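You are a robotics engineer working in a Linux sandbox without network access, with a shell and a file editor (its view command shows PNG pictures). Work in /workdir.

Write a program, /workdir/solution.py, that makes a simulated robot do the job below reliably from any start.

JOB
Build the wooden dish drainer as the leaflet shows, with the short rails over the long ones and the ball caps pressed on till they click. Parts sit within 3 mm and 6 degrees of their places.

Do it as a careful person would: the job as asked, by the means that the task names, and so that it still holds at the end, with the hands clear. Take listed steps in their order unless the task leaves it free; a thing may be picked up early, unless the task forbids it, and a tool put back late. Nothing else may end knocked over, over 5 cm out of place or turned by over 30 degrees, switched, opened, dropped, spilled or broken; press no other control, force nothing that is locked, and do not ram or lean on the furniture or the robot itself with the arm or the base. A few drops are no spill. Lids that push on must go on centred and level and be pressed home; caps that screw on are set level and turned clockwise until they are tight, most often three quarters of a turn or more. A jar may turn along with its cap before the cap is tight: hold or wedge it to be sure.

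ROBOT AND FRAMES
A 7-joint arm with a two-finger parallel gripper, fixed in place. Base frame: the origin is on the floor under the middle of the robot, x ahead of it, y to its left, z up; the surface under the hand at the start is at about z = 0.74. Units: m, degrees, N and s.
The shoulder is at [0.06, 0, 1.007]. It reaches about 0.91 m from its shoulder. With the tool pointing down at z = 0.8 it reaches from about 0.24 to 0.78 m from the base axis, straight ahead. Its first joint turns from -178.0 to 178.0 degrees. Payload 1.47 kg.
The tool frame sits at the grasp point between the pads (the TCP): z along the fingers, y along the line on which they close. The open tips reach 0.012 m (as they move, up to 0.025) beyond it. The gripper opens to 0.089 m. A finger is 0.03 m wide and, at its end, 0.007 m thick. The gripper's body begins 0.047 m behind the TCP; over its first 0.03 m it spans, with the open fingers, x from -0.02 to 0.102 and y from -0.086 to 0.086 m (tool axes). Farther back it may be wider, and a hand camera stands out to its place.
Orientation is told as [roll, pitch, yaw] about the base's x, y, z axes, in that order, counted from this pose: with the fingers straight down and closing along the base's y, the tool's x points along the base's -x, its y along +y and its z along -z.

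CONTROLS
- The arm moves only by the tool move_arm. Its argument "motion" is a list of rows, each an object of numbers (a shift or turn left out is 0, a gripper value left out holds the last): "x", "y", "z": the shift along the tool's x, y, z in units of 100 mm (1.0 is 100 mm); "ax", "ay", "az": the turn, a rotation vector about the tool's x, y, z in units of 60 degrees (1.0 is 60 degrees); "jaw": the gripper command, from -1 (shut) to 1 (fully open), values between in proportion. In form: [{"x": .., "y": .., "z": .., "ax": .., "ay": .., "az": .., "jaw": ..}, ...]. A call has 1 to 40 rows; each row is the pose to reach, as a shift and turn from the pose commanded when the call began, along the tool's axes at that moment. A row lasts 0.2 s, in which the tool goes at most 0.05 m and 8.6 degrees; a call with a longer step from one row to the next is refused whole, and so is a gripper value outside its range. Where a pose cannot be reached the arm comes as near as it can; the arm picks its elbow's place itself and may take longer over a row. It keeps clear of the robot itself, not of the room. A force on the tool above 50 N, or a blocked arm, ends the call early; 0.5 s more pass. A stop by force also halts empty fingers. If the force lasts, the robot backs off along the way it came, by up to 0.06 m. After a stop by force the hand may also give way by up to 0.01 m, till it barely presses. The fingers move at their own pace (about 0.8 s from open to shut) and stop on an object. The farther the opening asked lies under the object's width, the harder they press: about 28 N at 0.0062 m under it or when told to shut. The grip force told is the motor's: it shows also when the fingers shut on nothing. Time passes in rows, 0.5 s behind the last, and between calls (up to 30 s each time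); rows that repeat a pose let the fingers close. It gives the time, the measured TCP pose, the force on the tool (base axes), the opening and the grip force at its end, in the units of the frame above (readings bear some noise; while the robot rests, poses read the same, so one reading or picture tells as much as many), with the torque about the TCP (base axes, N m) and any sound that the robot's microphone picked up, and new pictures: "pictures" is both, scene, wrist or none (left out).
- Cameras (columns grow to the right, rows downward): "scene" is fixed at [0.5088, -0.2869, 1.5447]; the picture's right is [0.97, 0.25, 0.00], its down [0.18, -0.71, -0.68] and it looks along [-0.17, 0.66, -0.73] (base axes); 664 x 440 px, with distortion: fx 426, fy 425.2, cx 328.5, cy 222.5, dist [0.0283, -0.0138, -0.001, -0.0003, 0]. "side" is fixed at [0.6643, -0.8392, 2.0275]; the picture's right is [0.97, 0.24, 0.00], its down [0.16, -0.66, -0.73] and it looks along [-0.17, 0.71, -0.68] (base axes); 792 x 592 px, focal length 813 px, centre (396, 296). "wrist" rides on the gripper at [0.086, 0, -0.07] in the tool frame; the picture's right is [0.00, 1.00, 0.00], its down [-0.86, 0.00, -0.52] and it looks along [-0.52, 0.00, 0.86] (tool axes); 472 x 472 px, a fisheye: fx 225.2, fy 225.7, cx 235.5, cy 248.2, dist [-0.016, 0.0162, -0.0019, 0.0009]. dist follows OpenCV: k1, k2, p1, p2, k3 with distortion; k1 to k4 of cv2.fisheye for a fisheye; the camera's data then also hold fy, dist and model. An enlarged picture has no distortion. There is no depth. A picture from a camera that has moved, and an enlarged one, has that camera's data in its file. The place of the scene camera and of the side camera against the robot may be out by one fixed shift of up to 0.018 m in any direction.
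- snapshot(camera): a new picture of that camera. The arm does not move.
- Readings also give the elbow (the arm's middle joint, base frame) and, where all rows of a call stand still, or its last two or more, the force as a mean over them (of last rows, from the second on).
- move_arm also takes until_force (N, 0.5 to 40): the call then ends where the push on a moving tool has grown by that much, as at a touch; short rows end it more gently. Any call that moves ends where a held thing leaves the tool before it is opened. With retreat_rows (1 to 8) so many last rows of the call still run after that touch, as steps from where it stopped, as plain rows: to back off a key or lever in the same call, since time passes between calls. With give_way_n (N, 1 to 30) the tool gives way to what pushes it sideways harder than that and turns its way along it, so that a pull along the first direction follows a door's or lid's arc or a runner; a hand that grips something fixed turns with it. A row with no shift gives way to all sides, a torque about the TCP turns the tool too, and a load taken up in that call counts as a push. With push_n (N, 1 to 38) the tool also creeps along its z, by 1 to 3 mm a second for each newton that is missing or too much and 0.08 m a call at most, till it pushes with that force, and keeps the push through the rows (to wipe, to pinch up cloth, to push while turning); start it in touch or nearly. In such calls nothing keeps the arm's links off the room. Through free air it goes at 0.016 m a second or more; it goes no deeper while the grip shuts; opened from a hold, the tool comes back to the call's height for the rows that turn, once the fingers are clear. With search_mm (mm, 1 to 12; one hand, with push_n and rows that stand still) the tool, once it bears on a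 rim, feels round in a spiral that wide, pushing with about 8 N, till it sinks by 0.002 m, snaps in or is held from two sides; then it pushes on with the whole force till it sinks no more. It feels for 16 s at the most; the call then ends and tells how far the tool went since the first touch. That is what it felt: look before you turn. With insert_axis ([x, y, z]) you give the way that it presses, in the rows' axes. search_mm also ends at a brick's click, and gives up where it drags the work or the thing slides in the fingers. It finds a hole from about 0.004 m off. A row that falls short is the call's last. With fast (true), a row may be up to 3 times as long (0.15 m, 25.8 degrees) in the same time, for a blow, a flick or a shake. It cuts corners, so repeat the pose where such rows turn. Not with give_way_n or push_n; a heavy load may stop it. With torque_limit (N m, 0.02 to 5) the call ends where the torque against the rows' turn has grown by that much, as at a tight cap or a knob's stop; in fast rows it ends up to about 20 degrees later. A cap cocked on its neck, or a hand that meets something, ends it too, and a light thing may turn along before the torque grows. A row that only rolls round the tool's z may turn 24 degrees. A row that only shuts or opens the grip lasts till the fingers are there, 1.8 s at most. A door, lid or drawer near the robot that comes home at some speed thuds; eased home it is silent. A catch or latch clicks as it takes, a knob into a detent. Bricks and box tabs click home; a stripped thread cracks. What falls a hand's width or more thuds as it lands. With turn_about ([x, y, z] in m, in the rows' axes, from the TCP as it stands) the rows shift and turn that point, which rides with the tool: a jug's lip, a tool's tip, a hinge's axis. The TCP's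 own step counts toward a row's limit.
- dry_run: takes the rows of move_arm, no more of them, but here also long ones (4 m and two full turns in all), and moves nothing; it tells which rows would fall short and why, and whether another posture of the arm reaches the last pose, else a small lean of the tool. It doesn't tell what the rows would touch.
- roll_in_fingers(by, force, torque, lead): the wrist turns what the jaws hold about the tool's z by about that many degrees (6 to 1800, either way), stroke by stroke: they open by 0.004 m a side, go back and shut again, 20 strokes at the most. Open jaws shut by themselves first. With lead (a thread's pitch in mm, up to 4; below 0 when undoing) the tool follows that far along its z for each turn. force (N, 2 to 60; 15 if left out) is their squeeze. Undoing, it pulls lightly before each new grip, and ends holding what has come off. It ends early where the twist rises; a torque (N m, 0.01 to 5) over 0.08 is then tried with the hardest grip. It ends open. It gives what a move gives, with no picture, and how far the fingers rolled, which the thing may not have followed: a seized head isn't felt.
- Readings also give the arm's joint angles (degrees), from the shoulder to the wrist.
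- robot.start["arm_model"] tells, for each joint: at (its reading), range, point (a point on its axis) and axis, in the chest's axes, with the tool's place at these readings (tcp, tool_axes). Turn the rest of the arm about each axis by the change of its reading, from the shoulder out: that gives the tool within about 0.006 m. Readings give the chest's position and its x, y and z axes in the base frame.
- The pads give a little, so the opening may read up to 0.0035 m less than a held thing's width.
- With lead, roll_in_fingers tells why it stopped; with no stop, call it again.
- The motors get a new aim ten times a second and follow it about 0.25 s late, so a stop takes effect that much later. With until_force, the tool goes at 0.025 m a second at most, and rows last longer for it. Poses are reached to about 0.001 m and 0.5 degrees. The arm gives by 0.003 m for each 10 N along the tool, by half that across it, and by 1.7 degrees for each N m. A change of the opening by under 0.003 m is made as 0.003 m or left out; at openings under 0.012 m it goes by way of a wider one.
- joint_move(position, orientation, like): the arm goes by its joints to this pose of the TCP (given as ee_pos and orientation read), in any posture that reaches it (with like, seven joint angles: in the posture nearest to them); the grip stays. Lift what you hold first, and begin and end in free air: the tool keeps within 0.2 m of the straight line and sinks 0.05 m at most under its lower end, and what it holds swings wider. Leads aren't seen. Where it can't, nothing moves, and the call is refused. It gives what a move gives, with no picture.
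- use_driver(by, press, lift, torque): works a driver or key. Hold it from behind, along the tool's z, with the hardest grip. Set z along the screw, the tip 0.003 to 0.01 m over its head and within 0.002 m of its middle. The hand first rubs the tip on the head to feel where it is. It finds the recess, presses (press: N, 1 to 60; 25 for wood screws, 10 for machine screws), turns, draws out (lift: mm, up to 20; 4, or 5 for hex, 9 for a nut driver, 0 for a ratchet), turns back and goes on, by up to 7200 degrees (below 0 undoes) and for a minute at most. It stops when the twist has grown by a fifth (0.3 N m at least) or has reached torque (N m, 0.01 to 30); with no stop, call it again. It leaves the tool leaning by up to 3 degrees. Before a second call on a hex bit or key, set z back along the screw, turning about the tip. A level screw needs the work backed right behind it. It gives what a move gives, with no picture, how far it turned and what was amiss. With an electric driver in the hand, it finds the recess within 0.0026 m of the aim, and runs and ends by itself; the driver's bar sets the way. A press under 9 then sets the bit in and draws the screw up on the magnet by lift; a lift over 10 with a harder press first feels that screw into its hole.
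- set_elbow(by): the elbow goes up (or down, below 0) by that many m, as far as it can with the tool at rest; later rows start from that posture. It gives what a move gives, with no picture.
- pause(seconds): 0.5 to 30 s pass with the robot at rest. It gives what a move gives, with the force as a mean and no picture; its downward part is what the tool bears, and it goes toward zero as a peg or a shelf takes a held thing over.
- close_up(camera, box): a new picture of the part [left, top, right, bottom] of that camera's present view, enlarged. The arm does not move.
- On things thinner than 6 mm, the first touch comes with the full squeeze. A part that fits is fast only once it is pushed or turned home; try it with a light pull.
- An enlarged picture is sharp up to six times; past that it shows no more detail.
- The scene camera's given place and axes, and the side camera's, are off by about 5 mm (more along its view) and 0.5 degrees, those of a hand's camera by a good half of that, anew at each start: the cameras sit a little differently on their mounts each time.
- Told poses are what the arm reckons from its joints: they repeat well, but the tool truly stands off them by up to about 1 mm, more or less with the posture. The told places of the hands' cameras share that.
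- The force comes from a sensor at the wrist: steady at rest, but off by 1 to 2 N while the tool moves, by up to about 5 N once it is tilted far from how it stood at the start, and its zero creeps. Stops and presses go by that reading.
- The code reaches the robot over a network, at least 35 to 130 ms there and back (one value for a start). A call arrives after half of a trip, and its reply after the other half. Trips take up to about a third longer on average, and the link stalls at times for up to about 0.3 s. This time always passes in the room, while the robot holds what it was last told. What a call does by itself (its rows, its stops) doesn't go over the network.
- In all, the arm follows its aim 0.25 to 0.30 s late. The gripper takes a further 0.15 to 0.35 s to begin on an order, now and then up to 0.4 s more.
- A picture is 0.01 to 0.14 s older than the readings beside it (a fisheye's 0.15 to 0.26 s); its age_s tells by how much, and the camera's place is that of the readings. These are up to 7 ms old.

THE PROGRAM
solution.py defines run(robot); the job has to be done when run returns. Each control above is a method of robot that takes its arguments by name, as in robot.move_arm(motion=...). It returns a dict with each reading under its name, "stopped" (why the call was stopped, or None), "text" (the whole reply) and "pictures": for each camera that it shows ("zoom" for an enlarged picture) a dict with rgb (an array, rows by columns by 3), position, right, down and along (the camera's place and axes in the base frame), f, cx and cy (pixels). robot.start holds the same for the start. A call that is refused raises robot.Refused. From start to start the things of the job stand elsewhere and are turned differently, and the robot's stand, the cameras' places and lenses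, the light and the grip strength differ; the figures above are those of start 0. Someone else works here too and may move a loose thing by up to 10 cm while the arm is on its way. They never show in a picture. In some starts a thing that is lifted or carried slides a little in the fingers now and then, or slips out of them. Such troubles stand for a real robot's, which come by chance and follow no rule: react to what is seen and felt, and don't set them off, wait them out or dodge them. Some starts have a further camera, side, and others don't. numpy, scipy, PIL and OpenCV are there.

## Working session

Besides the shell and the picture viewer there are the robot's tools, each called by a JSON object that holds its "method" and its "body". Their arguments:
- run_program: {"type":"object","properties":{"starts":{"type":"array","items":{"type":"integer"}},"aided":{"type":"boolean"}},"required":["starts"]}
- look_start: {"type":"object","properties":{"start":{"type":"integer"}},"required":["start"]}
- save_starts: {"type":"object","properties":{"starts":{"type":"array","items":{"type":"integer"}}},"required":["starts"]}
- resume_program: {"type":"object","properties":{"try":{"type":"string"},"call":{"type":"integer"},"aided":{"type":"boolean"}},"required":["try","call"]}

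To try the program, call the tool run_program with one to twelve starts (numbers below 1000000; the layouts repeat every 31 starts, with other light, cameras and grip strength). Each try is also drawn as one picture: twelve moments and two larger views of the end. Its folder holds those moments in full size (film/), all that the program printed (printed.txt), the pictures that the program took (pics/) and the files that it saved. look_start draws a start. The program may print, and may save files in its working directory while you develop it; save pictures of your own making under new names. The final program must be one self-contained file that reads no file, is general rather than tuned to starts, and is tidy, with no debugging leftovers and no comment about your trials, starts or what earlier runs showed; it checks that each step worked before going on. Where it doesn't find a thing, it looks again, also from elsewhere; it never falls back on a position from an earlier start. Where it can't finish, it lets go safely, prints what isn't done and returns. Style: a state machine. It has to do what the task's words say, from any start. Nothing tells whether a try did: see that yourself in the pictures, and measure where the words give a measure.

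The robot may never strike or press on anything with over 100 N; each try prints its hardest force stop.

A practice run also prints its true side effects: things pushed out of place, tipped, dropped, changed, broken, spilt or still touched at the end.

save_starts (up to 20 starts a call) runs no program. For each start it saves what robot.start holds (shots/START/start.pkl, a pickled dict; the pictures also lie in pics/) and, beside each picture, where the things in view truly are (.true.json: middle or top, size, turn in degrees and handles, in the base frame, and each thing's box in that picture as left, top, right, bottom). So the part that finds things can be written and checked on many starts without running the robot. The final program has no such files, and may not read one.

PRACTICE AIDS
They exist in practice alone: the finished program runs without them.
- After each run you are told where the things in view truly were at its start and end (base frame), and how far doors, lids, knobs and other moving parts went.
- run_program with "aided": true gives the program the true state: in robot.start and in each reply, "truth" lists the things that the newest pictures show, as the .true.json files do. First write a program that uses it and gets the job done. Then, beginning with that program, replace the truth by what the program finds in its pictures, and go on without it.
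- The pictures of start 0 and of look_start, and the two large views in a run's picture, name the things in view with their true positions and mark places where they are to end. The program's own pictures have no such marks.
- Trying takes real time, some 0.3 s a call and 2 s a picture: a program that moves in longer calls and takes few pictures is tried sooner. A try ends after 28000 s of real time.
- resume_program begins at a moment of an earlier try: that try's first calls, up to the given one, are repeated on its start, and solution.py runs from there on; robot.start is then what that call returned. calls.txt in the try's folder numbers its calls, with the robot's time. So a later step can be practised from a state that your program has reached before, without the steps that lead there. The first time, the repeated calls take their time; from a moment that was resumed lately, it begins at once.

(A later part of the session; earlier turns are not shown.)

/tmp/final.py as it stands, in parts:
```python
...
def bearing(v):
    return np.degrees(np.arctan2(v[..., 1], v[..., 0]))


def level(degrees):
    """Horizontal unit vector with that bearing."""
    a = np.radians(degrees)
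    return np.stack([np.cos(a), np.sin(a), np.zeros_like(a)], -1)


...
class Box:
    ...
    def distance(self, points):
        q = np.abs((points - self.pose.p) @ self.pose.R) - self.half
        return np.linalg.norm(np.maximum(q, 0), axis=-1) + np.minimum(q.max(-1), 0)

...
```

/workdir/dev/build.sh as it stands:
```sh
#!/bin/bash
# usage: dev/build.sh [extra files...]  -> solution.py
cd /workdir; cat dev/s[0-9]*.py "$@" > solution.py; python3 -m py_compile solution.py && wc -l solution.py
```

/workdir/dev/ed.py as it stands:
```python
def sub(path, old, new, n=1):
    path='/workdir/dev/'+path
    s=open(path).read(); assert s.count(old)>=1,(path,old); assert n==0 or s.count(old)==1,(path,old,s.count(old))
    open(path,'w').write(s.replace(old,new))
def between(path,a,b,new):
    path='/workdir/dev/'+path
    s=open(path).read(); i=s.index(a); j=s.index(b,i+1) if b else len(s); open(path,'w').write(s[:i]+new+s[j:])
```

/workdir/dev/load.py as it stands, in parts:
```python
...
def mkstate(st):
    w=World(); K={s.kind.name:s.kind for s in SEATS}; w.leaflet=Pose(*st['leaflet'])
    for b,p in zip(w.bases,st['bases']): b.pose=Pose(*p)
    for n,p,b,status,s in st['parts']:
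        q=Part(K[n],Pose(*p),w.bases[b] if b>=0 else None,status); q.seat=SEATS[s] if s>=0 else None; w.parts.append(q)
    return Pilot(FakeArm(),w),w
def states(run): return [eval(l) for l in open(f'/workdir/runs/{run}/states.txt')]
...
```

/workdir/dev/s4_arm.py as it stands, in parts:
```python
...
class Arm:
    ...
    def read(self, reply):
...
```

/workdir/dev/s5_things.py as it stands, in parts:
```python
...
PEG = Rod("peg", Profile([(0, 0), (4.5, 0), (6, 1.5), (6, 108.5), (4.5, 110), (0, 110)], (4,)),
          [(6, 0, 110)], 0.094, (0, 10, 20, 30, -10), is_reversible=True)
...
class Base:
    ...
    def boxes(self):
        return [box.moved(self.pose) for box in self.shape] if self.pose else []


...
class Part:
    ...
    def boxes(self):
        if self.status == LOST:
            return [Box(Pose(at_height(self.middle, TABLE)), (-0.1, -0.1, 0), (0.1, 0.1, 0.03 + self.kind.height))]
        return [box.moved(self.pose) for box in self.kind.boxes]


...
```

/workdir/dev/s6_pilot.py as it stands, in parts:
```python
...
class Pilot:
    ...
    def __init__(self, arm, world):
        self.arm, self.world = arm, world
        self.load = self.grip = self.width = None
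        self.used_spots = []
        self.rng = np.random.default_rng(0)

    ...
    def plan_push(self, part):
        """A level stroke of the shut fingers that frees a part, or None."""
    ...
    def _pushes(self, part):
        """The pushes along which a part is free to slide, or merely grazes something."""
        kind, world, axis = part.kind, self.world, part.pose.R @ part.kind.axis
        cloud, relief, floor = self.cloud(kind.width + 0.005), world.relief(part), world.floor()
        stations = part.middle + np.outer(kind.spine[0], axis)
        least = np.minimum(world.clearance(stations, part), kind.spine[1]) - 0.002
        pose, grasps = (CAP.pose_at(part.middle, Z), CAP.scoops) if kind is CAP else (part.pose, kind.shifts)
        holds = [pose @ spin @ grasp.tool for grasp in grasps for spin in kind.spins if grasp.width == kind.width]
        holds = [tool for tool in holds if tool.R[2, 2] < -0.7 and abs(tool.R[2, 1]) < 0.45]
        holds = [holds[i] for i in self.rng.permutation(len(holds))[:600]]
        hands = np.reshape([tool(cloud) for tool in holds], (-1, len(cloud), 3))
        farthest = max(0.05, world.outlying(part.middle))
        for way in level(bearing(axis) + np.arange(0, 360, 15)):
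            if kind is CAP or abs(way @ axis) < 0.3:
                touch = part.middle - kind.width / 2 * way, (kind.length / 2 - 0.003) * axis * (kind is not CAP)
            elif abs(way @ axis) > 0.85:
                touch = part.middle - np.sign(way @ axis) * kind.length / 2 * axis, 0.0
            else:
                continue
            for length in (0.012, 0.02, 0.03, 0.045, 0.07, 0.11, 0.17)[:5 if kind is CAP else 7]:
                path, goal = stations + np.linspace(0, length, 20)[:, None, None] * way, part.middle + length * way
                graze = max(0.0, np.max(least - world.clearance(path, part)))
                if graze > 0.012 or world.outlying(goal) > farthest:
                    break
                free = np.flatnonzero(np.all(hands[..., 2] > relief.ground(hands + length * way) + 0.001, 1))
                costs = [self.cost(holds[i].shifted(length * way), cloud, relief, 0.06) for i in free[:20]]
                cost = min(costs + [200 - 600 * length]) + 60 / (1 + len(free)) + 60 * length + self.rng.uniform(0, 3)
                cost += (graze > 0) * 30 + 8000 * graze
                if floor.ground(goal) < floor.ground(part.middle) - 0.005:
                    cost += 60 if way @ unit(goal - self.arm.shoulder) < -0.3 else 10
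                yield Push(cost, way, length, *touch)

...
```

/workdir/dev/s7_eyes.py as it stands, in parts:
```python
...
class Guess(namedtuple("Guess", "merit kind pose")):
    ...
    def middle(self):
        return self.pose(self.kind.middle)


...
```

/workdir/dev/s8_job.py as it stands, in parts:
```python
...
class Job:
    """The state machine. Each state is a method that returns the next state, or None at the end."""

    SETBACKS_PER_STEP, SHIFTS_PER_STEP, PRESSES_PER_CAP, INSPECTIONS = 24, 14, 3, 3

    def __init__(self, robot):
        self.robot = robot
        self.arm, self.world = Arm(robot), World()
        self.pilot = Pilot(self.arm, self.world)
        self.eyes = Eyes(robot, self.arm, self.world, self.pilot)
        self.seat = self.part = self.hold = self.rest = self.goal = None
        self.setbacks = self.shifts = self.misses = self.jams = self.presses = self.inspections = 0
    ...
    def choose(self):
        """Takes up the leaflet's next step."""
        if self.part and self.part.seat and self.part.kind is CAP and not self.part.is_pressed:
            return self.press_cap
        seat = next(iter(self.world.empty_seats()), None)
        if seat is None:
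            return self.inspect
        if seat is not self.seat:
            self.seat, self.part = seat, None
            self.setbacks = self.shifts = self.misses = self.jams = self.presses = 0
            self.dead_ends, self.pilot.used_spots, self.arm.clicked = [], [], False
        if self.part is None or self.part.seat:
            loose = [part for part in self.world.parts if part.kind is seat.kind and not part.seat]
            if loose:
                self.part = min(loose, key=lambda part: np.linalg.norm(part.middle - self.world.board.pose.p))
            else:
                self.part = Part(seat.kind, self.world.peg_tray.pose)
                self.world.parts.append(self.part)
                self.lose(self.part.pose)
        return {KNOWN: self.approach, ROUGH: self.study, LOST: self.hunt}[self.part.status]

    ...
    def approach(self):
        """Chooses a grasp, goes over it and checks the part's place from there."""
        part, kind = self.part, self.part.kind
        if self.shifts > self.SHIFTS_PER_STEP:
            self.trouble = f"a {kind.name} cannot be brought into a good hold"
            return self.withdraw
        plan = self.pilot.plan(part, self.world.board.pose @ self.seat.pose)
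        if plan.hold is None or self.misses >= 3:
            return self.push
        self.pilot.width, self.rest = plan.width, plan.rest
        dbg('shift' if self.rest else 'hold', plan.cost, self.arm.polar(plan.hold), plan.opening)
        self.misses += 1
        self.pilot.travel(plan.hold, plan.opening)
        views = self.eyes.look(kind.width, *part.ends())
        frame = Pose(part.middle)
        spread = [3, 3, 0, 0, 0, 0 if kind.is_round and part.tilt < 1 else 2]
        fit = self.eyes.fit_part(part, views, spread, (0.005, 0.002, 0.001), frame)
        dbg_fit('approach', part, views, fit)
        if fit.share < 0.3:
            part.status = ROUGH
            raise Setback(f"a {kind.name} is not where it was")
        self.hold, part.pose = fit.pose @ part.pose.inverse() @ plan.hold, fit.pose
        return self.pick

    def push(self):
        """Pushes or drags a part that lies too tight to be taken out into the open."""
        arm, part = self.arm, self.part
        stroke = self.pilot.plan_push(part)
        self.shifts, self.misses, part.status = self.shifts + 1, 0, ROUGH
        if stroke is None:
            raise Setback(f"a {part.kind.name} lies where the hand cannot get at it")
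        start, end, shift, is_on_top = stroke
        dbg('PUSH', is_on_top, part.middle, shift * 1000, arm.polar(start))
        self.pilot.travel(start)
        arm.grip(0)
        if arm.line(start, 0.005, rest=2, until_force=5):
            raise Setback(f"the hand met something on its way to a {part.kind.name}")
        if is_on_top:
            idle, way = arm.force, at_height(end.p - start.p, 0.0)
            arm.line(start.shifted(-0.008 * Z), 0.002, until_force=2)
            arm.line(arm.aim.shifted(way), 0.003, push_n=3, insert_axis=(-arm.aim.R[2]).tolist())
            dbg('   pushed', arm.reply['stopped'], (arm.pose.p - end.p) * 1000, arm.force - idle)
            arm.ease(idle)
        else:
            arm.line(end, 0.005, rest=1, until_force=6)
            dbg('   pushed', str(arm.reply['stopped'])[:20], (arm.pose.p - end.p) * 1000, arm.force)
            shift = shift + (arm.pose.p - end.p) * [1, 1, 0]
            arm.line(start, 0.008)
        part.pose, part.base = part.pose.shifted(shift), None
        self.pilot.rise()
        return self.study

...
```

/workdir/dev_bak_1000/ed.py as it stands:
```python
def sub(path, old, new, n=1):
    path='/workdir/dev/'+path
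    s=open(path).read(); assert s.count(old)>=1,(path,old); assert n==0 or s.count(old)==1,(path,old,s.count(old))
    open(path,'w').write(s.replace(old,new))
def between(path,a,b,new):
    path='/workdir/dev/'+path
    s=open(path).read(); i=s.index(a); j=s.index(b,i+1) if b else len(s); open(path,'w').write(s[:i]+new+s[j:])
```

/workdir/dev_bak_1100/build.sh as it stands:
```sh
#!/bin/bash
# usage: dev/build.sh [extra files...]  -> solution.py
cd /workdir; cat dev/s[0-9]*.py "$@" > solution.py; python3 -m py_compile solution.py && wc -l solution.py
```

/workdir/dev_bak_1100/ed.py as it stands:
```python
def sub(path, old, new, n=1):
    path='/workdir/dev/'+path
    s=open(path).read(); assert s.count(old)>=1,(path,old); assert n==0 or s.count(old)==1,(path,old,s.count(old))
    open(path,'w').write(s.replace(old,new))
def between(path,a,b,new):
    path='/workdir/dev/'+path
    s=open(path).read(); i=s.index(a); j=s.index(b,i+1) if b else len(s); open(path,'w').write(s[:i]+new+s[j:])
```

```bash
cd /workdir; cat dev/stop1.py dev/resume.py dev/load.py dev/e9.py; dev/build.sh dev/dbg.py dev/stop1.py; sed -n 1,200p dev/s4_arm.py
```

```text
# ---- development only: stop once one more part is seated
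_choose2=Job.choose
def _stop_choose(self):
    n=sum(p.seat is not None for p in self.world.parts)
    if not hasattr(self,'_n0'): self._n0=n
    if n>self._n0 and not (self.part and self.part.kind is CAP and self.part.seat and not self.part.is_pressed): dbg('STOP: seated one more'); return self.withdraw
    return _choose2(self)
_stop_choose.__name__='choose'; Job.choose=_stop_choose
#!/usr/bin/env python3
# usage: dev/resume.py run_dir:call [run_dir:call ...] -> writes dev/r_state.py (state chosen by nearest board/tool pose)
import sys
S=[]
for a in sys.argv[1:]:
    d,c=a.split(':'); sts=[eval(l) for l in open(f'/workdir/runs/{d}/states.txt')]; st=[s for s in sts if s['call']==int(c)][-1]; S.append(st)
    import pickle; LF=pickle.load(open('/workdir/dev/leaflets.pkl','rb'))
    if d in LF: st['leaflet']=(LF[d][0].tolist(),LF[d][1].tolist())
open('/workdir/dev/r_state.py','w').write(f'''
_STATES={S!r}
_init=Job.__init__
def _resumed(self,robot):
    r=robot.move_arm(motion=[dict(x=0.0)],pictures='wrist'); r['arm_model']={{'point':[0,[.06,0,0]]}}; robot.start=r; _CALL[0]=0
    _init(self,robot); self.arm.set_gap(self.arm.gap)
    b=[t for t in r['truth'] if 'board' in t['name']]
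    st=min(_STATES,key=lambda s:np.linalg.norm(np.array(s['bases'][0][0][:2])-b[0]['centre'][:2])) if b else _STATES[0]
    restore(self,st); _CALL[0]=st['call']+1; self.find_board=self.choose
Job.__init__=_resumed
''')
# offline: exec this; gives mk(run, call) -> (pilot, world)
import os,sys,types
os.chdir('/tmp')
exec(''.join(open(f'/workdir/dev/{n}').read() for n in sorted(os.listdir('/workdir/dev')) if n[0]=='s' and n[1].isdigit() and n.endswith('.py')))
def dbg(*a): pass
class FakeArm(Arm):
    def __init__(s): s.shoulder=np.array([.06,0,1.007]); s.gap=0.04
def mkstate(st):
    w=World(); K={s.kind.name:s.kind for s in SEATS}; w.leaflet=Pose(*st['leaflet'])
    for b,p in zip(w.bases,st['bases']): b.pose=Pose(*p)
    for n,p,b,status,s in st['parts']:
        q=Part(K[n],Pose(*p),w.bases[b] if b>=0 else None,status); q.seat=SEATS[s] if s>=0 else None; w.parts.append(q)
    return Pilot(FakeArm(),w),w
def states(run): return [eval(l) for l in open(f'/workdir/runs/{run}/states.txt')]
def mk(run,call): return mkstate([s for s in states(run) if s['call']==call][-1])
import pickle as _p
_LF=_p.load(open('/workdir/dev/leaflets.pkl','rb'))
def mk(run,call):
    p,w=mkstate([s for s in states(run) if s['call']==call][-1])
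    if run in _LF: w.leaflet=Pose(*_LF[run])
    elif w.leaflet.p[2]<.741: w.leaflet=w.leaflet@Pose((0,-.004,.0057))
    return p,w

# ---- development only: drops injected in mid-carry
import random
_RATE={'peg':.3,'post':.35,'long rail':.4,'short rail':.4,'ball cap':.5,'cutlery pot':.5}
if os.environ.get('RATE'): _RATE=eval(os.environ['RATE'])
_carry=Job.carry
def _drop_carry(self):
    if not hasattr(self,'_rnd'):
        self._rnd=random.Random(int(self.robot.start['pictures']['wrist']['rgb'].sum())); self._done=[]
    if self.seat in self._done: return _carry(self)
    self._done.append(self.seat)
    if self._rnd.random()>_RATE[self.part.kind.name]: return _carry(self)
    arm=self.arm; run=arm.run
    def bad(poses,**k):
        arm.run=run
        n=self._rnd.randrange(2,max(3,len(poses)-2)); back=arm.aim.inverse(); rows=[]
        if n>34:
            st=run(poses[:n-30]); poses=poses[n-30:]; n=30; back=arm.aim.inverse()
        for i,pose in enumerate(poses[:n+2]):
            step=back@pose; v=np.r_[step.p*10,Rotation.from_matrix(step.R).as_rotvec(degrees=True)/60]
            rows.append(dict(zip(("x","y","z","ax","ay","az"),v.tolist()),jaw=arm.jaw if i<n-2 else float(2*(self.part.kind.width+.007)/FULL_GAP-1)))
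        arm.read(self.robot.move_arm(motion=rows)); arm.aim=arm.pose if arm.reply['stopped'] else poses[len(rows)-1]
        arm.wait(.5); arm.grip(0)
        dbg('INJECT',self.part.kind.name,SEATS.index(self.seat),n,len(poses),'call',_CALL[0])
        return 'injected drop'
    arm.run=bad
    try: return _carry(self)
    finally: arm.run=run
_drop_carry.__name__='carry'; Job.carry=_drop_carry
2405 solution.py


# ---------------------------------------------------------------- the arm

UPPER_ARM, FOREARM, FOREARM_KINK, WRIST_OFFSET, HAND_LENGTH = 0.2977, 0.3512, 12.75, 0.076, 0.247
FULL_GAP = 0.0889
POINTING_DOWN = np.diag([-1.0, 1.0, -1.0])


def tip_reach(gap):
    """How far the finger tips stand beyond the TCP at an opening."""
    return np.sqrt(0.055 ** 2 - (gap / 2 - 0.009) ** 2) - 0.030


def hand_boxes(gap):
    """The hand's solids in the tool frame, fingers first."""
    tip, inner, here = tip_reach(gap), gap / 2, Pose()
    boxes = []
    for s in (1, -1):
        boxes += [Box(here, (-0.016, s * inner, tip - 0.011), (0.016, s * (inner + 0.0075), tip)),
                  Box(here, (-0.016, s * inner, tip - 0.038), (0.016, s * (inner + 0.015), tip - 0.010))]
    for s in (1, -1):
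        boxes += [Box(here, (-0.018, s * (inner + 0.004), tip - 0.055), (0.018, s * (inner + 0.026), tip - 0.036)),
                  Box(here, (-0.016, s * (inner + 0.004), -0.085), (0.016, s * (0.056 + gap / 3), tip - 0.052))]
    return boxes + [Box(here, (-0.021, -0.052, -0.080), (0.021, 0.052, -0.046)),
                    Box(here, (-0.038, -0.052, -0.170), (0.038, 0.052, -0.080)),
                    Box(here, (-0.064, -0.020, -0.120), (-0.030, 0.020, -0.076)),
                    Box(here, (0.068, -0.020, -0.105), (0.110, 0.020, -0.046)),
                    Box(here, (0.030, -0.010, -0.135), (0.090, 0.010, -0.085))]


def skin(boxes, spacing=0.011):
    """Points spread over the surfaces of boxes."""
    points = []
    for box in boxes:
        ticks = [np.linspace(-h, h, max(2, int(np.ceil(2 * h / spacing)) + 1)) for h in box.half]
        grid = np.stack(np.meshgrid(*ticks), -1).reshape(-1, 3)
        points.append(box.pose(grid[np.any(np.isclose(np.abs(grid), box.half), 1)]))
    return np.vstack(points)


class Posture:
    """How the arm stands, with its elbow up, for a tool pose."""

    def __init__(self, shoulder, pose):
        axis = pose.R[:, 2]
        self.flange = pose.p - HAND_LENGTH * axis
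        forearm = unit((self.flange - shoulder) * [1, 1, 0])
        for _ in range(6):
            offset = unit(forearm - (forearm @ axis) * axis)
            self.wrist = self.flange - WRIST_OFFSET * offset
            way = self.wrist - shoulder
            self.span = np.linalg.norm(way)
            out = unit(way * [1, 1, 0])
            cosine = (UPPER_ARM ** 2 + self.span ** 2 - FOREARM ** 2) / (2 * UPPER_ARM * self.span)
            rise = np.arcsin(way[2] / self.span) + np.arccos(np.clip(cosine, -1, 1))
            self.elbow = shoulder + UPPER_ARM * (np.cos(rise) * out + np.sin(rise) * Z)
            dip = np.arctan2((self.wrist - self.elbow)[2], (self.wrist - self.elbow) @ out) - np.radians(FOREARM_KINK)
            forearm = np.cos(dip) * out + np.sin(dip) * Z
        self.bend = np.degrees(np.arccos(forearm @ axis))
        self.swivel = np.degrees(np.arccos(np.clip(np.cross(axis, offset) @ np.cross(out, Z), -1, 1)))
        self.roll = np.degrees(np.arctan2(-offset @ pose.R[:, 1], offset @ pose.R[:, 0]))

    @property
    def easy(self):
        """Within reach and well away from the joints' limits and the wrist's dead point."""
        return 0.19 < self.span < 0.636 and 18 < self.bend < 150 and self.swivel < 85 and abs(self.roll) < 155

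    @property
    def possible(self):
        """Good enough to pass through."""
        return 0.17 < self.span < 0.647 and 10 < self.bend < 160 and self.swivel < 100 and abs(self.roll) < 168

    def spine(self):
        """Points along the middle of the wrist and forearm."""
        return np.vstack([np.linspace(self.flange, self.wrist, 3), np.linspace(self.wrist, self.elbow, 6)])


class Arm:
    """Moves the tool in the base frame and keeps the latest readings."""

    def __init__(self, robot):
        self.robot = robot
        self.shoulder = np.array(robot.start["chest position"]) + robot.start["arm_model"]["point"][1]
        self.jaw, self.clicked = 1.0, False
        self.read(robot.start)
        self.aim = self.pose

    def read(self, reply):
        turned = Rotation.from_euler("xyz", reply["orientation"], degrees=True).as_matrix()
        self.pose = Pose(reply["ee_pos"], turned @ POINTING_DOWN)
        self.force = np.array(reply.get("mean force", reply["wrist_force"]))
        self.gap = reply["finger_gap"]
        self.joints = np.array(reply["joint angles"])
        self.clicked |= any(sound in str(reply.get("heard")) for sound in ("snap", "click"))
        self.reply = reply

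    def posture(self, pose):
        return Posture(self.shoulder, pose)

    def polar(self, pose):
        """A pose as bearing, radius, height, lean (two) and twist, all told from the shoulder's axis.

        The twist is counted the way round that the last joint has to turn.
        """
        out, roll = pose.p - self.shoulder, self.posture(pose).roll
        local = turn(Z, -bearing(out)) @ pose.R
        lean = unit(np.cross(-Z, local[:, 2])) * angle_between(-Z, local[:, 2])
        twist = bearing(Rotation.from_rotvec(-lean, degrees=True).apply(local[:, 0]))
        return np.array([bearing(out), np.hypot(*out[:2]), pose.p[2], *lean[:2], wrap(twist + roll) - roll])

    def from_polar(self, polar):
        heading, radius, z, lean_x, lean_y, twist = polar
        lean = Rotation.from_rotvec([lean_x, lean_y, 0], degrees=True).as_matrix()
        return Pose(at_height(self.shoulder + radius * level(heading), z), turn(Z, heading) @ lean @ tool_axes(twist))

    def run(self, poses, **options):
        """Sends poses as rows. Returns why the arm stopped early, or None."""
        for first in range(0, len(poses), 40):
            batch, back = poses[first:first + 40], self.aim.inverse()
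            rows = []
            for pose in batch:
                step = back @ pose
                values = np.r_[step.p * 10, Rotation.from_matrix(step.R).as_rotvec(degrees=True) / 60]
                rows.append(dict(zip(("x", "y", "z", "ax", "ay", "az"), values.tolist()), jaw=self.jaw))
            self.read(self.robot.move_arm(motion=rows, **options))
            stopped = self.reply["stopped"]
            if stopped and "on the row's line" in stopped:
                way = unit(batch[-1].p - self.aim.p)
                self.aim = Pose(self.aim.p + way * (way @ (self.pose.p - self.aim.p)), batch[-1].R)
            elif stopped or "push_n" in options or "give_way_n" in options:
                self.aim = self.pose
            else:
                self.aim = batch[-1]
            if stopped:
                return stopped
        return None

    def resync(self):
        """At rest in free air: draws the reckoned aim to within the joints' play of the measured pose."""
        shift, swing = self.aim.p - self.pose.p, Rotation.from_matrix(self.pose.R.T @ self.aim.R).as_rotvec(True)
        self.aim = self.pose.nudged(np.r_[0, 0, 0, swing.clip(-0.15, 0.15)]).shifted(shift.clip(-0.0004, 0.0004))

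    def line(self, goal, step=0.02, rest=0, **options):
        """A straight move in rows of at most `step`, then `rest` rows standing still."""
        distance, angle = self.aim.gap_to(goal)
        count = int(max(1, np.ceil(distance / step), np.ceil(angle / 5)))
        swing = Rotation.from_matrix(self.aim.R.T @ goal.R).as_rotvec()
        poses = [Pose(self.aim.p + t * (goal.p - self.aim.p), self.aim.R @ Rotation.from_rotvec(t * swing).as_matrix())
                 for t in np.arange(1, count + 1) / count]
        return self.run(poses + [goal] * rest, **options)

    def press(self, force, rows, **options):
        """Bears straight down with a steady force."""
        return self.run([self.aim] * rows, push_n=force, insert_axis=(-self.aim.R[2]).tolist(), **options)

    def ease(self, idle):
        """Backs off till the force is back at `idle`, its reading in free air."""
        for _ in range(4):
            load = self.force - idle
            if np.linalg.norm(load) < 1.5:
                break
            self.line(self.aim.shifted(load * [0.00015, 0.00015, 0.0005]), 0.005, rest=2)
        self.resync()

    def set_gap(self, gap):
        self.jaw = float(np.clip(2 * gap / FULL_GAP - 1, -1, 1))

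    def grip(self, gap):
        """Opens or shuts the fingers at rest."""
        self.set_gap(gap)
        self.run([self.aim] * 3)

    def wait(self, seconds):
        self.read(self.robot.pause(seconds=seconds))

    @property
    def drift(self):
        """How far the upper arm has rolled away from the elbow-up posture."""
        return abs(wrap(self.joints[2]))

    def raise_elbow(self):
        self.read(self.robot.set_elbow(by=0.3))
        self.resync()

    def overlook(self, heading, radius=0.40):
        """A pose high over the table."""
        return Pose(at_height(self.shoulder + radius * level(heading), 1.1), tool_axes(heading, 18))

    def jump(self, goal):
        """Goes to a pose by the joints, into the elbow-up posture."""
        angles = Rotation.from_matrix(goal.R @ POINTING_DOWN).as_euler("xyz", degrees=True)
        heading, *_, twist = self.polar(goal)
        self.read(self.robot.joint_move(position=goal.p.tolist(), orientation=angles.tolist(),
                                        like=[float(heading), -15, 0, 115, 0, 65, float(-twist)]))
        self.aim = self.pose if self.reply["stopped"] else goal
```

```bash
cd /workdir; sed 's/n>self._n0 and/n>self._n0+3 and/' dev/stop1.py > dev/xstop4.py; dev/build.sh dev/dbg.py dev/xstop4.py
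```

```text
2405 solution.py
```

{"method": "run_program", "body": {"starts": [30], "aided": true}}

```text
start 30: the program ran to its end; ended at 172 s after 97 calls; force stops 0; side effects: none; picture: runs/047_start30/film.png
truly, at the start (base frame, m): drilled drainer board middle [0.425, -0.057, 0.752], turned -88.0 degrees; plate peg middle [0.41, -0.295, 0.807], turned -90.0 degrees; plate peg middle [0.41, -0.365, 0.807], turned -90.0 degrees; plate peg middle [0.41, -0.435, 0.807], turned -90.0 degrees; plate peg middle [0.47, -0.295, 0.807], turned -90.0 degrees; plate peg middle [0.47, -0.365, 0.807], turned -90.0 degrees; plate peg middle [0.47, -0.435, 0.807], turned -90.0 degrees; corner post middle [0.55, -0.278, 0.8], turned -90.0 degrees; corner post middle [0.55, -0.336, 0.8], turned -90.0 degrees; corner post middle [0.55, -0.394, 0.8], turned -90.0 degrees; corner post middle [0.55, -0.452, 0.8], turned -90.0 degrees; long rail middle [0.433, 0.379, 0.767], turned -5.0 degrees; short rail middle [0.427, 0.323, 0.767], turned -5.0 degrees; long rail middle [0.422, 0.268, 0.767], turned -5.0 degrees; short rail middle [0.417, 0.212, 0.767], turned -5.0 degrees; cutlery pot middle [0.32, -0.425, 0.807], turned -90.0 degrees
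truly, at the end (base frame, m): drilled drainer board middle [0.425, -0.057, 0.752], turned -88.0 degrees; plate peg middle [0.462, 0.032, 0.801], turned -58.0 degrees; plate peg middle [0.465, -0.056, 0.801], turned -118.0 degrees; plate peg middle [0.41, -0.435, 0.807], turned -90.0 degrees; plate peg middle [0.464, -0.012, 0.801], turned -117.0 degrees; plate peg middle [0.382, 0.03, 0.801], turned -43.0 degrees; plate peg middle [0.47, -0.435, 0.807], turned -90.0 degrees; corner post middle [0.55, -0.278, 0.8], turned -90.0 degrees; corner post middle [0.55, -0.336, 0.8], turned -90.0 degrees; corner post middle [0.55, -0.394, 0.8], turned -90.0 degrees; corner post middle [0.55, -0.452, 0.8], turned -90.0 degrees; long rail middle [0.433, 0.379, 0.767], turned -5.0 degrees; short rail middle [0.427, 0.323, 0.767], turned -5.0 degrees; long rail middle [0.422, 0.268, 0.767], turned -5.0 degrees; short rail middle [0.417, 0.212, 0.767], turned -5.0 degrees; cutlery pot middle [0.32, -0.425, 0.807], turned -90.0 degrees
Not done: 2 x peg, 4 x post, 2 x long rail, 2 x short rail, 4 x ball cap, 1 x cutlery pot still to be fitted ().
```

```bash
cd /workdir; grep -n "!!\|SETBACK" runs/047_start30/debug.txt | head; python3 - <<'EOF'
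import numpy as np,os
sts=[eval(l) for l in open('/workdir/runs/047_start30/states.txt')]
st=[s for s in sts if sum(p[4]>=0 for p in s['parts'])==3][-1]
print(st['call'])
parts=st['parts']
for i,p in enumerate(parts):
    if p[0]=='peg' and np.hypot(p[1][0][0]-.47,p[1][0][1]+.365)<.01:
        a=np.array([np.cos(np.radians(-8)),np.sin(np.radians(-8)),0]); x=np.array([0,0,1.]); R=np.column_stack([x,np.cross(a,x),a])
        parts[i]=('peg',((np.array([.49,-.223,.746])-.055*a).tolist(),R.tolist()),-1,'roughly known',-1); print('set',i)
st['call']=99
open('/workdir/runs/046_start30/states.txt','w').write(repr(st)+'\n')
EOF
python3 dev/resume.py 046_start30:99; dev/build.sh dev/dbg.py dev/r_state.py dev/stop1.py
```

```text
78
set 4
2415 solution.py
```

{"method": "resume_program", "body": {"try": "046_start30", "call": 99, "aided": true}}

```text
start 30: the program ran to its end; ended at 558 s after 155 calls; force stops 0; side effects: none; picture: runs/048_start30/film.png
truly, at the start (base frame, m): drilled drainer board middle [0.425, -0.057, 0.752], turned -88.0 degrees; plate peg middle [0.41, -0.295, 0.807], turned -90.0 degrees; plate peg middle [0.41, -0.365, 0.807], turned -90.0 degrees; plate peg middle [0.41, -0.435, 0.807], turned -90.0 degrees; plate peg middle [0.47, -0.295, 0.807], turned -90.0 degrees; plate peg middle [0.47, -0.365, 0.807], turned -90.0 degrees; plate peg middle [0.47, -0.435, 0.807], turned -90.0 degrees; corner post middle [0.55, -0.278, 0.8], turned -90.0 degrees; corner post middle [0.55, -0.336, 0.8], turned -90.0 degrees; corner post middle [0.55, -0.394, 0.8], turned -90.0 degrees; corner post middle [0.55, -0.452, 0.8], turned -90.0 degrees; long rail middle [0.433, 0.379, 0.767], turned -5.0 degrees; short rail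 middle [0.427, 0.323, 0.767], turned -5.0 degrees; long rail middle [0.422, 0.268, 0.767], turned -5.0 degrees; short rail middle [0.417, 0.212, 0.767], turned -5.0 degrees; cutlery pot middle [0.32, -0.425, 0.807], turned -90.0 degrees
truly, at the end (base frame, m): drilled drainer board middle [0.425, -0.057, 0.752], turned -88.0 degrees; plate peg middle [0.462, 0.032, 0.801], turned -58.0 degrees; plate peg middle [0.465, -0.056, 0.801], turned -118.0 degrees; plate peg middle [0.41, -0.435, 0.807], turned -90.0 degrees; plate peg middle [0.464, -0.012, 0.801], turned -118.0 degrees; plate peg middle [0.382, 0.03, 0.801], turned 38.0 degrees; plate peg middle [0.47, -0.435, 0.807], turned -90.0 degrees; corner post middle [0.55, -0.278, 0.8], turned -90.0 degrees; corner post middle [0.55, -0.336, 0.8], turned -90.0 degrees; corner post middle [0.55, -0.394, 0.8], turned -90.0 degrees; corner post middle [0.55, -0.452, 0.8], turned -90.0 degrees; long rail middle [0.433, 0.379, 0.767], turned -5.0 degrees; short rail middle [0.427, 0.323, 0.767], turned -5.0 degrees; long rail middle [0.422, 0.268, 0.767], turned -5.0 degrees; short rail middle [0.417, 0.212, 0.767], turned -5.0 degrees; cutlery pot middle [0.32, -0.425, 0.807], turned -90.0 degrees
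Not done: 2 x peg, 4 x post, 2 x long rail, 2 x short rail, 4 x ball cap, 1 x cutlery pot still to be fitted ().
```

```bash
cd /workdir; grep -v "state at\|   pic\|== choose" runs/048_start30/debug.txt | cut -c1-190
```

```text
== study peg 188.4 [-16.6   5.6 -19.4 129.9  18.8  42.5  96.5]
board [ 0.4019 -0.4774  0.    ] -0.0271 576 0.752
measure Rod [(0.57, np.float64(0.66)), (0.57, np.float64(0.66)), (0.57, np.float64(0.68)), (0.56, np.float64(0.66))]
study peg [ 0.5395 -0.2302  0.7465] [-0.86  0.4   0.46  0.37  1.36  0.  ] 388 0.6783
== approach peg 197.7 [-24.9  19.4  -9.1 105.7  11.3  65.5  32.3]
== push peg 197.7 [-24.9  19.4  -9.1 105.7  11.3  65.5  32.3]
PUSH False [ 0.4852 -0.2217  0.7463] [-69.61  -7.36   0.  ] [-24.59   0.54   0.77 -29.11 -14.03 -59.37]
   pushed None [-0.294   0.2738  0.1976] [ 0.  -0.3  0.2]
== study peg 230.8 [  6.1  16.6 -22.6 118.1 -37.6  43.3  96.1]
board [-0.2241  0.3769  0.    ] -0.1492 426 0.6605
measure Rod [(0.53, np.float64(0.64)), (0.53, np.float64(0.65)), (0.5, np.float64(0.56)), (0.5, np.float64(0.63))]
study peg [ 0.373  -0.2147  0.7466] [ 0.28  0.27 -1.15 -0.04 -0.78  0.  ] 338 0.6525
== approach peg 244.9 [ -13.7   -4.4  -16.5  138.6   -4.5   44.1 -129. ]
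== push peg 244.9 [ -13.7   -4.4  -16.5  138.6   -4.5   44.1 -129. ]
PUSH True [ 0.4278 -0.2201  0.7463] [69.66 -6.85  0.  ] [-31.01   0.43   0.78   1.9    4.62  26.11]
   pushed None [-0.    0.24 -1.31] [-0.59 -0.34  2.4 ]
== study peg 280.9 [-13.4  19.1 -15.9 117.2   9.8  49.  -30.4]
board [-0.2712 -0.5034  0.    ] -0.0266 492 0.7455
measure Rod [(0.59, np.float64(0.59)), (0.58, np.float64(0.6)), (0.55, np.float64(0.58)), (0.55, np.float64(0.6))]
study peg [ 0.3755 -0.2146  0.7451] [ 1.2  -0.74  0.03  0.02 -0.8   0.  ] 275 0.5864
== approach peg 291.6 [-18.6  11.1 -19.8 121.9   6.   46.2 -15.8]
== push peg 291.6 [-18.6  11.1 -19.8 121.9   6.   46.2 -15.8]
PUSH False [ 0.4302 -0.22    0.7454] [-44.4   -7.32   0.  ] [ -26.95    0.5     0.77    1.22    0.49 -143.69]
   pushed None [-0.1283 -0.0728  0.2001] [0.4 0.  0.2]
== study peg 328.7 [  1.6  18.2 -30.4 118.8  13.9  46.7 133.5]
board [0.239  0.1028 0.    ] 0.0483 510 0.7103
measure Rod [(0.5, np.float64(0.5)), (0.46, np.float64(0.41)), (0.45, np.float64(0.52)), (0.41, np.float64(0.32))]
study peg [ 0.3519 -0.2156  0.7459] [-0.08 -0.27 -1.4  -0.65 -1.34  0.  ] 236 0.5032
== approach peg 343.5 [  3.4 -15.4 -29.5 145.4 -12.3  51.9 -27.2]
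== push peg 343.5 [  3.4 -15.4 -29.5 145.4 -12.3  51.9 -27.2]
PUSH False [ 0.4068 -0.2188  0.7456] [-19.97   1.17   0.  ] [-28.19   0.48   0.77  -1.77  -0.18  24.83]
   pushed None [-0.2279  0.2316  0.2223] [0.6 0.5 0.1]
== study peg 378.5 [  0.5  16.3 -28.8 125.    9.3  40.7 -31.1]
board [ 0.0162 -0.0062  0.    ] -0.0455 476 0.7391
measure Rod [(0.52, np.float64(0.43)), (0.51, np.float64(0.35)), (0.5, np.float64(0.34)), (0.5, np.float64(0.35))]
study peg [ 0.3338 -0.2157  0.7471] [ 0.81  0.22 -0.01 -0.25 -0.87  0.  ] 218 0.4258
== approach peg 392.4 [ -3.9  -2.7  -5.7 138.9 -19.2  59.3 142.2]
== push peg 392.4 [ -3.9  -2.7  -5.7 138.9 -19.2  59.3 142.2]
PUSH False [ 0.3887 -0.2185  0.746 ] [-29.96   1.52   0.  ] [-29.24   0.47   0.77   2.99  -1.85  26.34]
   pushed None [-0.2341 -0.0747 -0.2251] [ 0.4 -0.1 -0.5]
== study peg 426.6 [-22.8  12.   -7.4 129.8   7.8  36.7 -33.1]
board [-0.0847  0.0022  0.    ] 0.0151 542 0.7324
measure Rod [(0.45, np.float64(0.51)), (0.44, np.float64(0.4)), (0.39, np.float64(0.24)), (0.38, np.float64(0.23))]
study peg [ 0.4139 -0.22    0.7456] [ 0.2   0.37  0.43  1.31 -2.22  0.  ] 240 0.5128
== approach peg 437.7 [-28.9 -29.3  -1.1 161.7   8.1  44.7 112.5]
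== push peg 437.7 [-28.9 -29.3  -1.1 161.7   8.1  44.7 112.5]
PUSH False [ 0.3589 -0.2184  0.7457] [-29.99   0.91   0.  ] [ -31.43    0.45    0.77   28.08   -0.08 -150.31]
   pushed None [-0.0838 -0.3371  0.2326] [0.  0.5 0.1]
== study peg 465.1 [-30.9  15.2 -11.9 127.4  40.7  51.5 109.4]
board [-0.0071 -0.0074  0.    ] -0.0096 290 0.7073
measure Rod [(0.58, np.float64(0.52)), (0.56, np.float64(0.55)), (0.55, np.float64(0.52)), (0.53, np.float64(0.54))]
study peg [ 0.3836 -0.2166  0.7455] [ 1.42 -0.5   0.48  0.37 -1.06  0.  ] 270 0.5192
== approach peg 475.4 [-43.4  11.6  -0.3 118.   12.5  58.9  46.5]
shift 46.8651 [ -45.69    0.3     0.77   25.01  -24.4  -134.29] 0.03
approach peg [ 0.3822 -0.2173  0.7455] [-1.37 -0.36  0.    0.    0.   -0.34] 160 0.678
== pick peg 488.6 [-44.9 -16.6 -10.1 169.7  79.   25.4  51.7]
down None [-0.0382  0.0606  0.3758] [-0.4  0.4  0.4]
shut 0.0115 [-0.26  0.26  0.27]
== set_down peg 495.7 [-46.1 -21.3 -10.1 171.2  72.2  26.1  58.7]
rest stopped in row 9: th [0.065  0.0296 0.6033] [-0.5  0.   0.7]
== study peg 506.7 [-56.2  23.7  62.9 117.3 -42.5 107.1 163.7]
board [0.0287 0.5242 0.    ] -0.0038 635 0.766
measure Rod [(0.8, np.float64(0.5)), (0.74, np.float64(0.49)), (0.51, np.float64(0.29)), (0.48, np.float64(0.27))]
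study peg [ 0.3586 -0.1441  0.7642] [-0.61  0.06 -0.22  0.03 -0.25  0.  ] 357 0.5042
== approach peg 519.1 [-38.  -17.2   7.5 136.1   8.5  67.1  39.7]
hold -3.965 [-25.79   0.33   0.87   0.    -0.    -4.21] 0.03
approach peg [ 0.3592 -0.1445  0.7642] [ 0.58 -0.25  0.    0.    0.    0.  ] 195 0.8263
== pick peg 530.3 [-30.4 -23.6   4.3 148.2   2.4  55.7   2.1]
down None [ 0.1054 -0.575  -0.6297] [-0.7  0.4  0.2]
shut 0.012 [-0.52  0.38  0.2 ]
== carry peg 537.7 [-30.1 -21.7   4.3 150.3   1.9  51.3   2.6]
goal [ 5.17  0.33  0.85 -0.1   0.01 -3.46]
== align peg 540.5 [-13.2 -23.2  18.3 152.4   9.3  50.2  -4.1]
board [-0.6458  0.0732  0.    ] 0.15 173 0.7655
stayed peg [0.3827 0.0293 0.7839] [-0.21  0.04  0.08 -0.09 -0.27  0.  ] 118 0.5842
== insert peg 543.0 [-13.  -23.2  18.3 152.9   9.7  49.3  -4.1]
in stopped in row 4: th [ 0.28 -0.6  15.13] [ 0.2  -0.1  -0.15]
PRESS None [ 1.68 -0.2   0.03] [-0.63 -0.38  4.55]
== release peg 551.0 [-13.1 -18.3  19.1 155.9   9.1  41.3  -3.5]
board [-0.0071  0.1453  0.    ] 0.055 216 0.7552
seated peg 0.651
STOP: seated one more
== withdraw peg 554.7 [-12.5 -24.8  17.5 151.5   9.2  52.3  -4. ]
== report peg 558.0 [-10.9 -42.5  11.1 135.8  10.1  68.6  -9.3]
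TRUEEND 15 [(312.2, 'long rail', [-306.2, -54.2, -27.5], 0), (269.6, 'corner post', [268.5, -24.2, 5.5], 0), (260.2, 'short rail', [-251.1, 36.0, -58.0], 0)] [(222.9, 'cutlery pot', [217.7, 
cpu 125.2168 calls 254
```

```bash
cd /workdir; cat > /tmp/p.py <<'EOF'
exec(open('/workdir/dev/ed.py').read())
sub('s8_job.py','''        if self.shifts > self.SHIFTS_PER_STEP:
            self.trouble = f"a {kind.name} cannot be brought into a good hold"
            return self.withdraw
        plan = self.pilot.plan(part, self.world.board.pose @ self.seat.pose)
        if plan.hold is None or self.misses >= 3:
            return self.push
''','''        plan = self.pilot.plan(part, self.world.board.pose @ self.seat.pose)
        is_stuck = plan.hold is None or self.misses >= 3
        if (is_stuck or plan.rest) and self.shifts >= self.SHIFTS_PER_STEP:
            self.trouble = f"a {kind.name} cannot be brought into a good hold"
            return self.withdraw
        if is_stuck:
            return self.push
''')
sub('s8_job.py','= 24, 14, 3, 3','= 24, 30, 3, 3')
sub('s8_job.py','''            self.dead_ends, self.pilot.used_spots, self.arm.clicked = [], [], False
''','''            self.dead_ends, self.pilot.used_spots, self.pilot.tight_spots, self.arm.clicked = [], [], [], False
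''')
sub('s8_job.py','''        start, end, shift, is_on_top = stroke
''','''        start, end, shift, is_on_top = stroke
        self.pilot.tight_spots.append(part.middle)
''')
sub('s6_pilot.py','        self.used_spots = []\n','        self.used_spots, self.tight_spots = [], []\n')
sub('s6_pilot.py','''        """The pushes along which a part is free to slide, or merely grazes something."""''',
'''        """The pushes along which a part is free to slide, or merely grazes something. Where it has stuck costs more."""''')
sub('s6_pilot.py','''                cost += (graze > 0) * 30 + 8000 * graze
''','''                cost += (graze > 0) * 30 + 8000 * graze
                cost += 25 * sum(np.linalg.norm(goal - spot) < 0.035 for spot in self.tight_spots)
''')
EOF
python3 /tmp/p.py; cat > dev/t41.py <<'EOF'
exec(open('/workdir/dev/load.py').read())
import time
sts=states('048_start30')
for st in sts[1:3]:
    p,w=mkstate(st)
    part=[q for q in w.parts if q.kind is PEG and q.tilt>45][0]
    print('part',part.middle.round(3), part.pose.R[:,2].round(3))
    t=time.time()
    pushes=sorted(p._pushes(part),key=lambda q:q.cost)
    print(len(pushes),time.time()-t)
    for q in pushes[:16]: print('  ',round(q.cost,1),q.way.round(2),q.length)
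    t=time.time(); s=p.plan_push(part); print(s and (s.shift.round(3),s.is_on_top),time.time()-t)
EOF
python3 dev/t41.py
```

```text
part [ 0.485 -0.222  0.746] [ 0.988 -0.156  0.003]
108 3.162402868270874
   120.5 [ 0.91 -0.41  0.  ] 0.17
   121.3 [ 0.78 -0.63  0.  ] 0.17
   122.6 [ 0.78 -0.63  0.  ] 0.11
   127.9 [-0.99  0.16  0.  ] 0.17
   135.1 [-0.91  0.41  0.  ] 0.17
   135.1 [ 0.91 -0.41  0.  ] 0.11
   165.4 [0.41 0.91 0.  ] 0.17
   201.4 [-0.99 -0.11  0.  ] 0.11
   202.6 [ 0.99 -0.16  0.  ] 0.11
   210.8 [-0.99 -0.11  0.  ] 0.17
   213.2 [0.93 0.36 0.  ] 0.07
   224.5 [-0.99 -0.11  0.  ] 0.07
   238.4 [-0.99 -0.11  0.  ] 0.045
   244.5 [-0.93 -0.36  0.  ] 0.03
   244.9 [-0.99 -0.11  0.  ] 0.03
   245.1 [ 0.91 -0.41  0.  ] 0.03
(array([-0.07 , -0.007,  0.   ]), False) 5.8271660804748535
part [ 0.428 -0.22   0.746] [-0.995  0.098  0.004]
111 3.1983747482299805
   88.0 [-1.   0.1  0. ] 0.17
   89.1 [-1.   0.1  0. ] 0.11
   122.2 [-0.99 -0.16  0.  ] 0.17
   122.6 [-0.91 -0.41  0.  ] 0.17
   123.5 [-0.94  0.35  0.  ] 0.11
   125.1 [ 0.94 -0.35  0.  ] 0.17
   126.4 [-0.81  0.58  0.  ] 0.17
   127.1 [-0.94  0.35  0.  ] 0.17
   134.0 [ 0.81 -0.58  0.  ] 0.17
   142.6 [-0.81  0.58  0.  ] 0.11
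   153.9 [0.91 0.41 0.  ] 0.11
   163.5 [0.91 0.41 0.  ] 0.17
   197.3 [ 1.  -0.1  0. ] 0.17
   223.5 [-0.99 -0.16  0.  ] 0.07
   224.3 [ 1.  -0.1  0. ] 0.07
   234.7 [-0.99 -0.16  0.  ] 0.11
(array([ 0.07 , -0.007,  0.   ]), True) 6.810824632644653
```

```bash
cd /workdir; cat > /tmp/p.py <<'EOF'
exec(open('/workdir/dev/ed.py').read())
sub('s6_pilot.py','''        for way in level(bearing(axis) + np.arange(0, 360, 15)):
''','''        walls = [base.pose.yaw + angle for base in world.bases for angle in range(0, 360, 90)
                 if base.boxes()[0].distance(part.middle) < 0.04]
        for way in level(np.r_[bearing(axis) + np.arange(0, 360, 15), walls]):
''')
EOF
python3 /tmp/p.py; sed -i 's/sts\[1:3\]/sts[1:7]/; s/pushes\[:16\]/pushes[:5]/' dev/t41.py; python3 dev/t41.py
```

```text
part [ 0.485 -0.222  0.746] [ 0.988 -0.156  0.003]
162 4.591423034667969
   22.3 [-1.   -0.03  0.  ] 0.17
   57.4 [-1. -0.  0.] 0.17
   120.5 [ 0.91 -0.41  0.  ] 0.17
   121.3 [ 0.78 -0.63  0.  ] 0.17
   122.6 [ 0.78 -0.63  0.  ] 0.11
(array([-0.07 , -0.002,  0.   ]), False) 7.997262716293335
part [ 0.428 -0.22   0.746] [-0.995  0.098  0.004]
167 4.699053525924683
   12.0 [-1. -0.  0.] 0.11
   12.7 [-1.   -0.03  0.  ] 0.17
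   13.3 [-1. -0.  0.] 0.17
   17.3 [-1.   -0.03  0.  ] 0.11
   88.0 [-1.   0.1  0. ] 0.17
(array([-0.11, -0.  ,  0.  ]), False) 4.960439682006836
part [ 0.43  -0.22   0.745] [ 0.995 -0.098  0.006]
166 4.637354612350464
   12.7 [-1. -0.  0.] 0.17
   12.7 [-1.   -0.03  0.  ] 0.17
   14.4 [-1. -0.  0.] 0.11
   19.8 [-1.   -0.03  0.  ] 0.11
   85.6 [-1.   0.1  0. ] 0.11
(array([-0.17, -0.  ,  0.  ]), False) 4.911810398101807
part [ 0.407 -0.219  0.746] [-0.998  0.059  0.005]
167 4.636427402496338
   11.2 [-1. -0.  0.] 0.11
   12.6 [-1.   -0.03  0.  ] 0.17
   12.9 [-1.   -0.03  0.  ] 0.11
   13.2 [-1. -0.  0.] 0.17
   13.4 [-1. -0.  0.] 0.07
(array([-0.11, -0.  ,  0.  ]), False) 4.911776542663574
part [ 0.389 -0.218  0.746] [-0.999  0.051  0.02 ]
163 4.651063919067383
   8.8 [-1. -0.  0.] 0.11
   9.4 [-1. -0.  0.] 0.07
   9.5 [-1.   -0.03  0.  ] 0.11
   16.0 [-1.   -0.03  0.  ] 0.07
   22.5 [-1. -0.  0.] 0.045
(array([-0.07, -0.  ,  0.  ]), False) 5.038488388061523
part [ 0.359 -0.218  0.746] [-1.     0.03   0.003]
160 4.66118311882019
   6.7 [-1.    0.03  0.  ] 0.045
   7.3 [-1. -0.  0.] 0.03
   7.8 [-1. -0.  0.] 0.045
   7.8 [-1. -0.  0.] 0.07
   8.4 [-1.    0.03  0.  ] 0.07
(array([-0.07 , -0.002,  0.   ]), False) 5.3987133502960205
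```

```bash
cd /workdir; dev/build.sh dev/dbg.py dev/r_state.py dev/stop1.py
```

```text
2420 solution.py
```

{"method": "resume_program", "body": {"try": "046_start30", "call": 99, "aided": true}}

```text
start 30: the program ran to its end; ended at 390 s after 82 calls; force stops 0; side effects: none; picture: runs/049_start30/film.png
truly, at the start (base frame, m): drilled drainer board middle [0.425, -0.057, 0.752], turned -88.0 degrees; plate peg middle [0.41, -0.295, 0.807], turned -90.0 degrees; plate peg middle [0.41, -0.365, 0.807], turned -90.0 degrees; plate peg middle [0.41, -0.435, 0.807], turned -90.0 degrees; plate peg middle [0.47, -0.295, 0.807], turned -90.0 degrees; plate peg middle [0.47, -0.365, 0.807], turned -90.0 degrees; plate peg middle [0.47, -0.435, 0.807], turned -90.0 degrees; corner post middle [0.55, -0.278, 0.8], turned -90.0 degrees; corner post middle [0.55, -0.336, 0.8], turned -90.0 degrees; corner post middle [0.55, -0.394, 0.8], turned -90.0 degrees; corner post middle [0.55, -0.452, 0.8], turned -90.0 degrees; long rail middle [0.433, 0.379, 0.767], turned -5.0 degrees; short rail middle [0.427, 0.323, 0.767], turned -5.0 degrees; long rail middle [0.422, 0.268, 0.767], turned -5.0 degrees; short rail middle [0.417, 0.212, 0.767], turned -5.0 degrees; cutlery pot middle [0.32, -0.425, 0.807], turned -90.0 degrees
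truly, at the end (base frame, m): drilled drainer board middle [0.425, -0.057, 0.752], turned -88.0 degrees; plate peg middle [0.462, 0.032, 0.801], turned -58.0 degrees; plate peg middle [0.465, -0.056, 0.801], turned -118.0 degrees; plate peg middle [0.41, -0.435, 0.807], turned -90.0 degrees; plate peg middle [0.464, -0.012, 0.801], turned -118.0 degrees; plate peg middle [0.382, 0.03, 0.801], turned -49.0 degrees; plate peg middle [0.47, -0.435, 0.807], turned -90.0 degrees; corner post middle [0.55, -0.278, 0.8], turned -90.0 degrees; corner post middle [0.55, -0.336, 0.8], turned -90.0 degrees; corner post middle [0.55, -0.394, 0.8], turned -90.0 degrees; corner post middle [0.55, -0.452, 0.8], turned -90.0 degrees; long rail middle [0.433, 0.379, 0.767], turned -5.0 degrees; short rail middle [0.427, 0.323, 0.767], turned -5.0 degrees; long rail middle [0.422, 0.268, 0.767], turned -5.0 degrees; short rail middle [0.417, 0.212, 0.767], turned -5.0 degrees; cutlery pot middle [0.32, -0.425, 0.807], turned -90.0 degrees
Not done: 2 x peg, 4 x post, 2 x long rail, 2 x short rail, 4 x ball cap, 1 x cutlery pot still to be fitted ().
```

```bash
cd /workdir; grep "PUSH\|pushed\|SETBACK\|^shift\|^hold\|STOP" runs/049_start30/debug.txt | cut -c1-190; dev/build.sh dev/dbg.py dev/e9.py; cat dev/sum.sh dev/story.sh
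```

```text
PUSH False [ 0.4853 -0.222   0.7467] [-169.91   -5.49    0.  ] [-24.29   0.54   0.77   0.01   0.04 116.14]
   pushed stopped in row 13: t [126.62   4.28   3.04] [0.1 0.2 0.1]
PUSH False [ 0.4451 -0.2232  0.7453] [-169.92   -5.28    0.  ] [ -26.6     0.52    0.77    1.57   -4.16 -151.63]
   pushed None [-0.2697  0.0049  0.2316] [ 0.4 -0.1  0.4]
shift 18.4187 [-47.89   0.29   0.77 -11.35  21.86  27.43] 0.03
hold -3.3673 [-11.08   0.45   0.87   0.    -0.    -3.92] 0.03
STOP: seated one more
2430 solution.py
#!/bin/bash
# usage: dev/sum.sh runprefix : troubles of each run
for d in /workdir/runs/$1*; do echo "## $(basename $d) $(grep -c 'CLICK True' $d/debug.txt) clicks; $(tail -1 $d/debug.txt); $(cat $d/printed.txt | tr '\n' ' ' | cut -c1-150)"
grep -E "SETBACK|CRASH|SLID|!!.*(tool|force|block)|SEARCH|^shift|CLICK False|INJECT|TRUEEND" $d/debug.txt | grep -v "snap$" | sed -e 's/stopped in row \([0-9]*\): /stop\1 /' | cut -c1-${2:-140}
grep "^final" $d/debug.txt | awk '{s=0; for(i=1;i<=NF;i++) if ($i=="TRUE-est") s=i; if(!s) s=NF+1; if (m==""||$(s-1)<m) {m=$(s-1); n=$2" "$3}} END {print "   min final share",m,n}'
done
#!/bin/bash
# usage: dev/story.sh rundir : compact story after the last drop
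d=/workdir/runs/$1; n=$(grep -nE "INJECT|left the tool" $d/debug.txt | tail -1 | cut -d: -f1)
tail -n +$n $d/debug.txt | grep -vE "state at|^board|^down|^shut|^==|^rest|^ball|^final|^socket" | sed -e 's/np.float64//g; s/array//g; s/Setback//' | cut -c1-${3:-150} | head -${2:-30}
```

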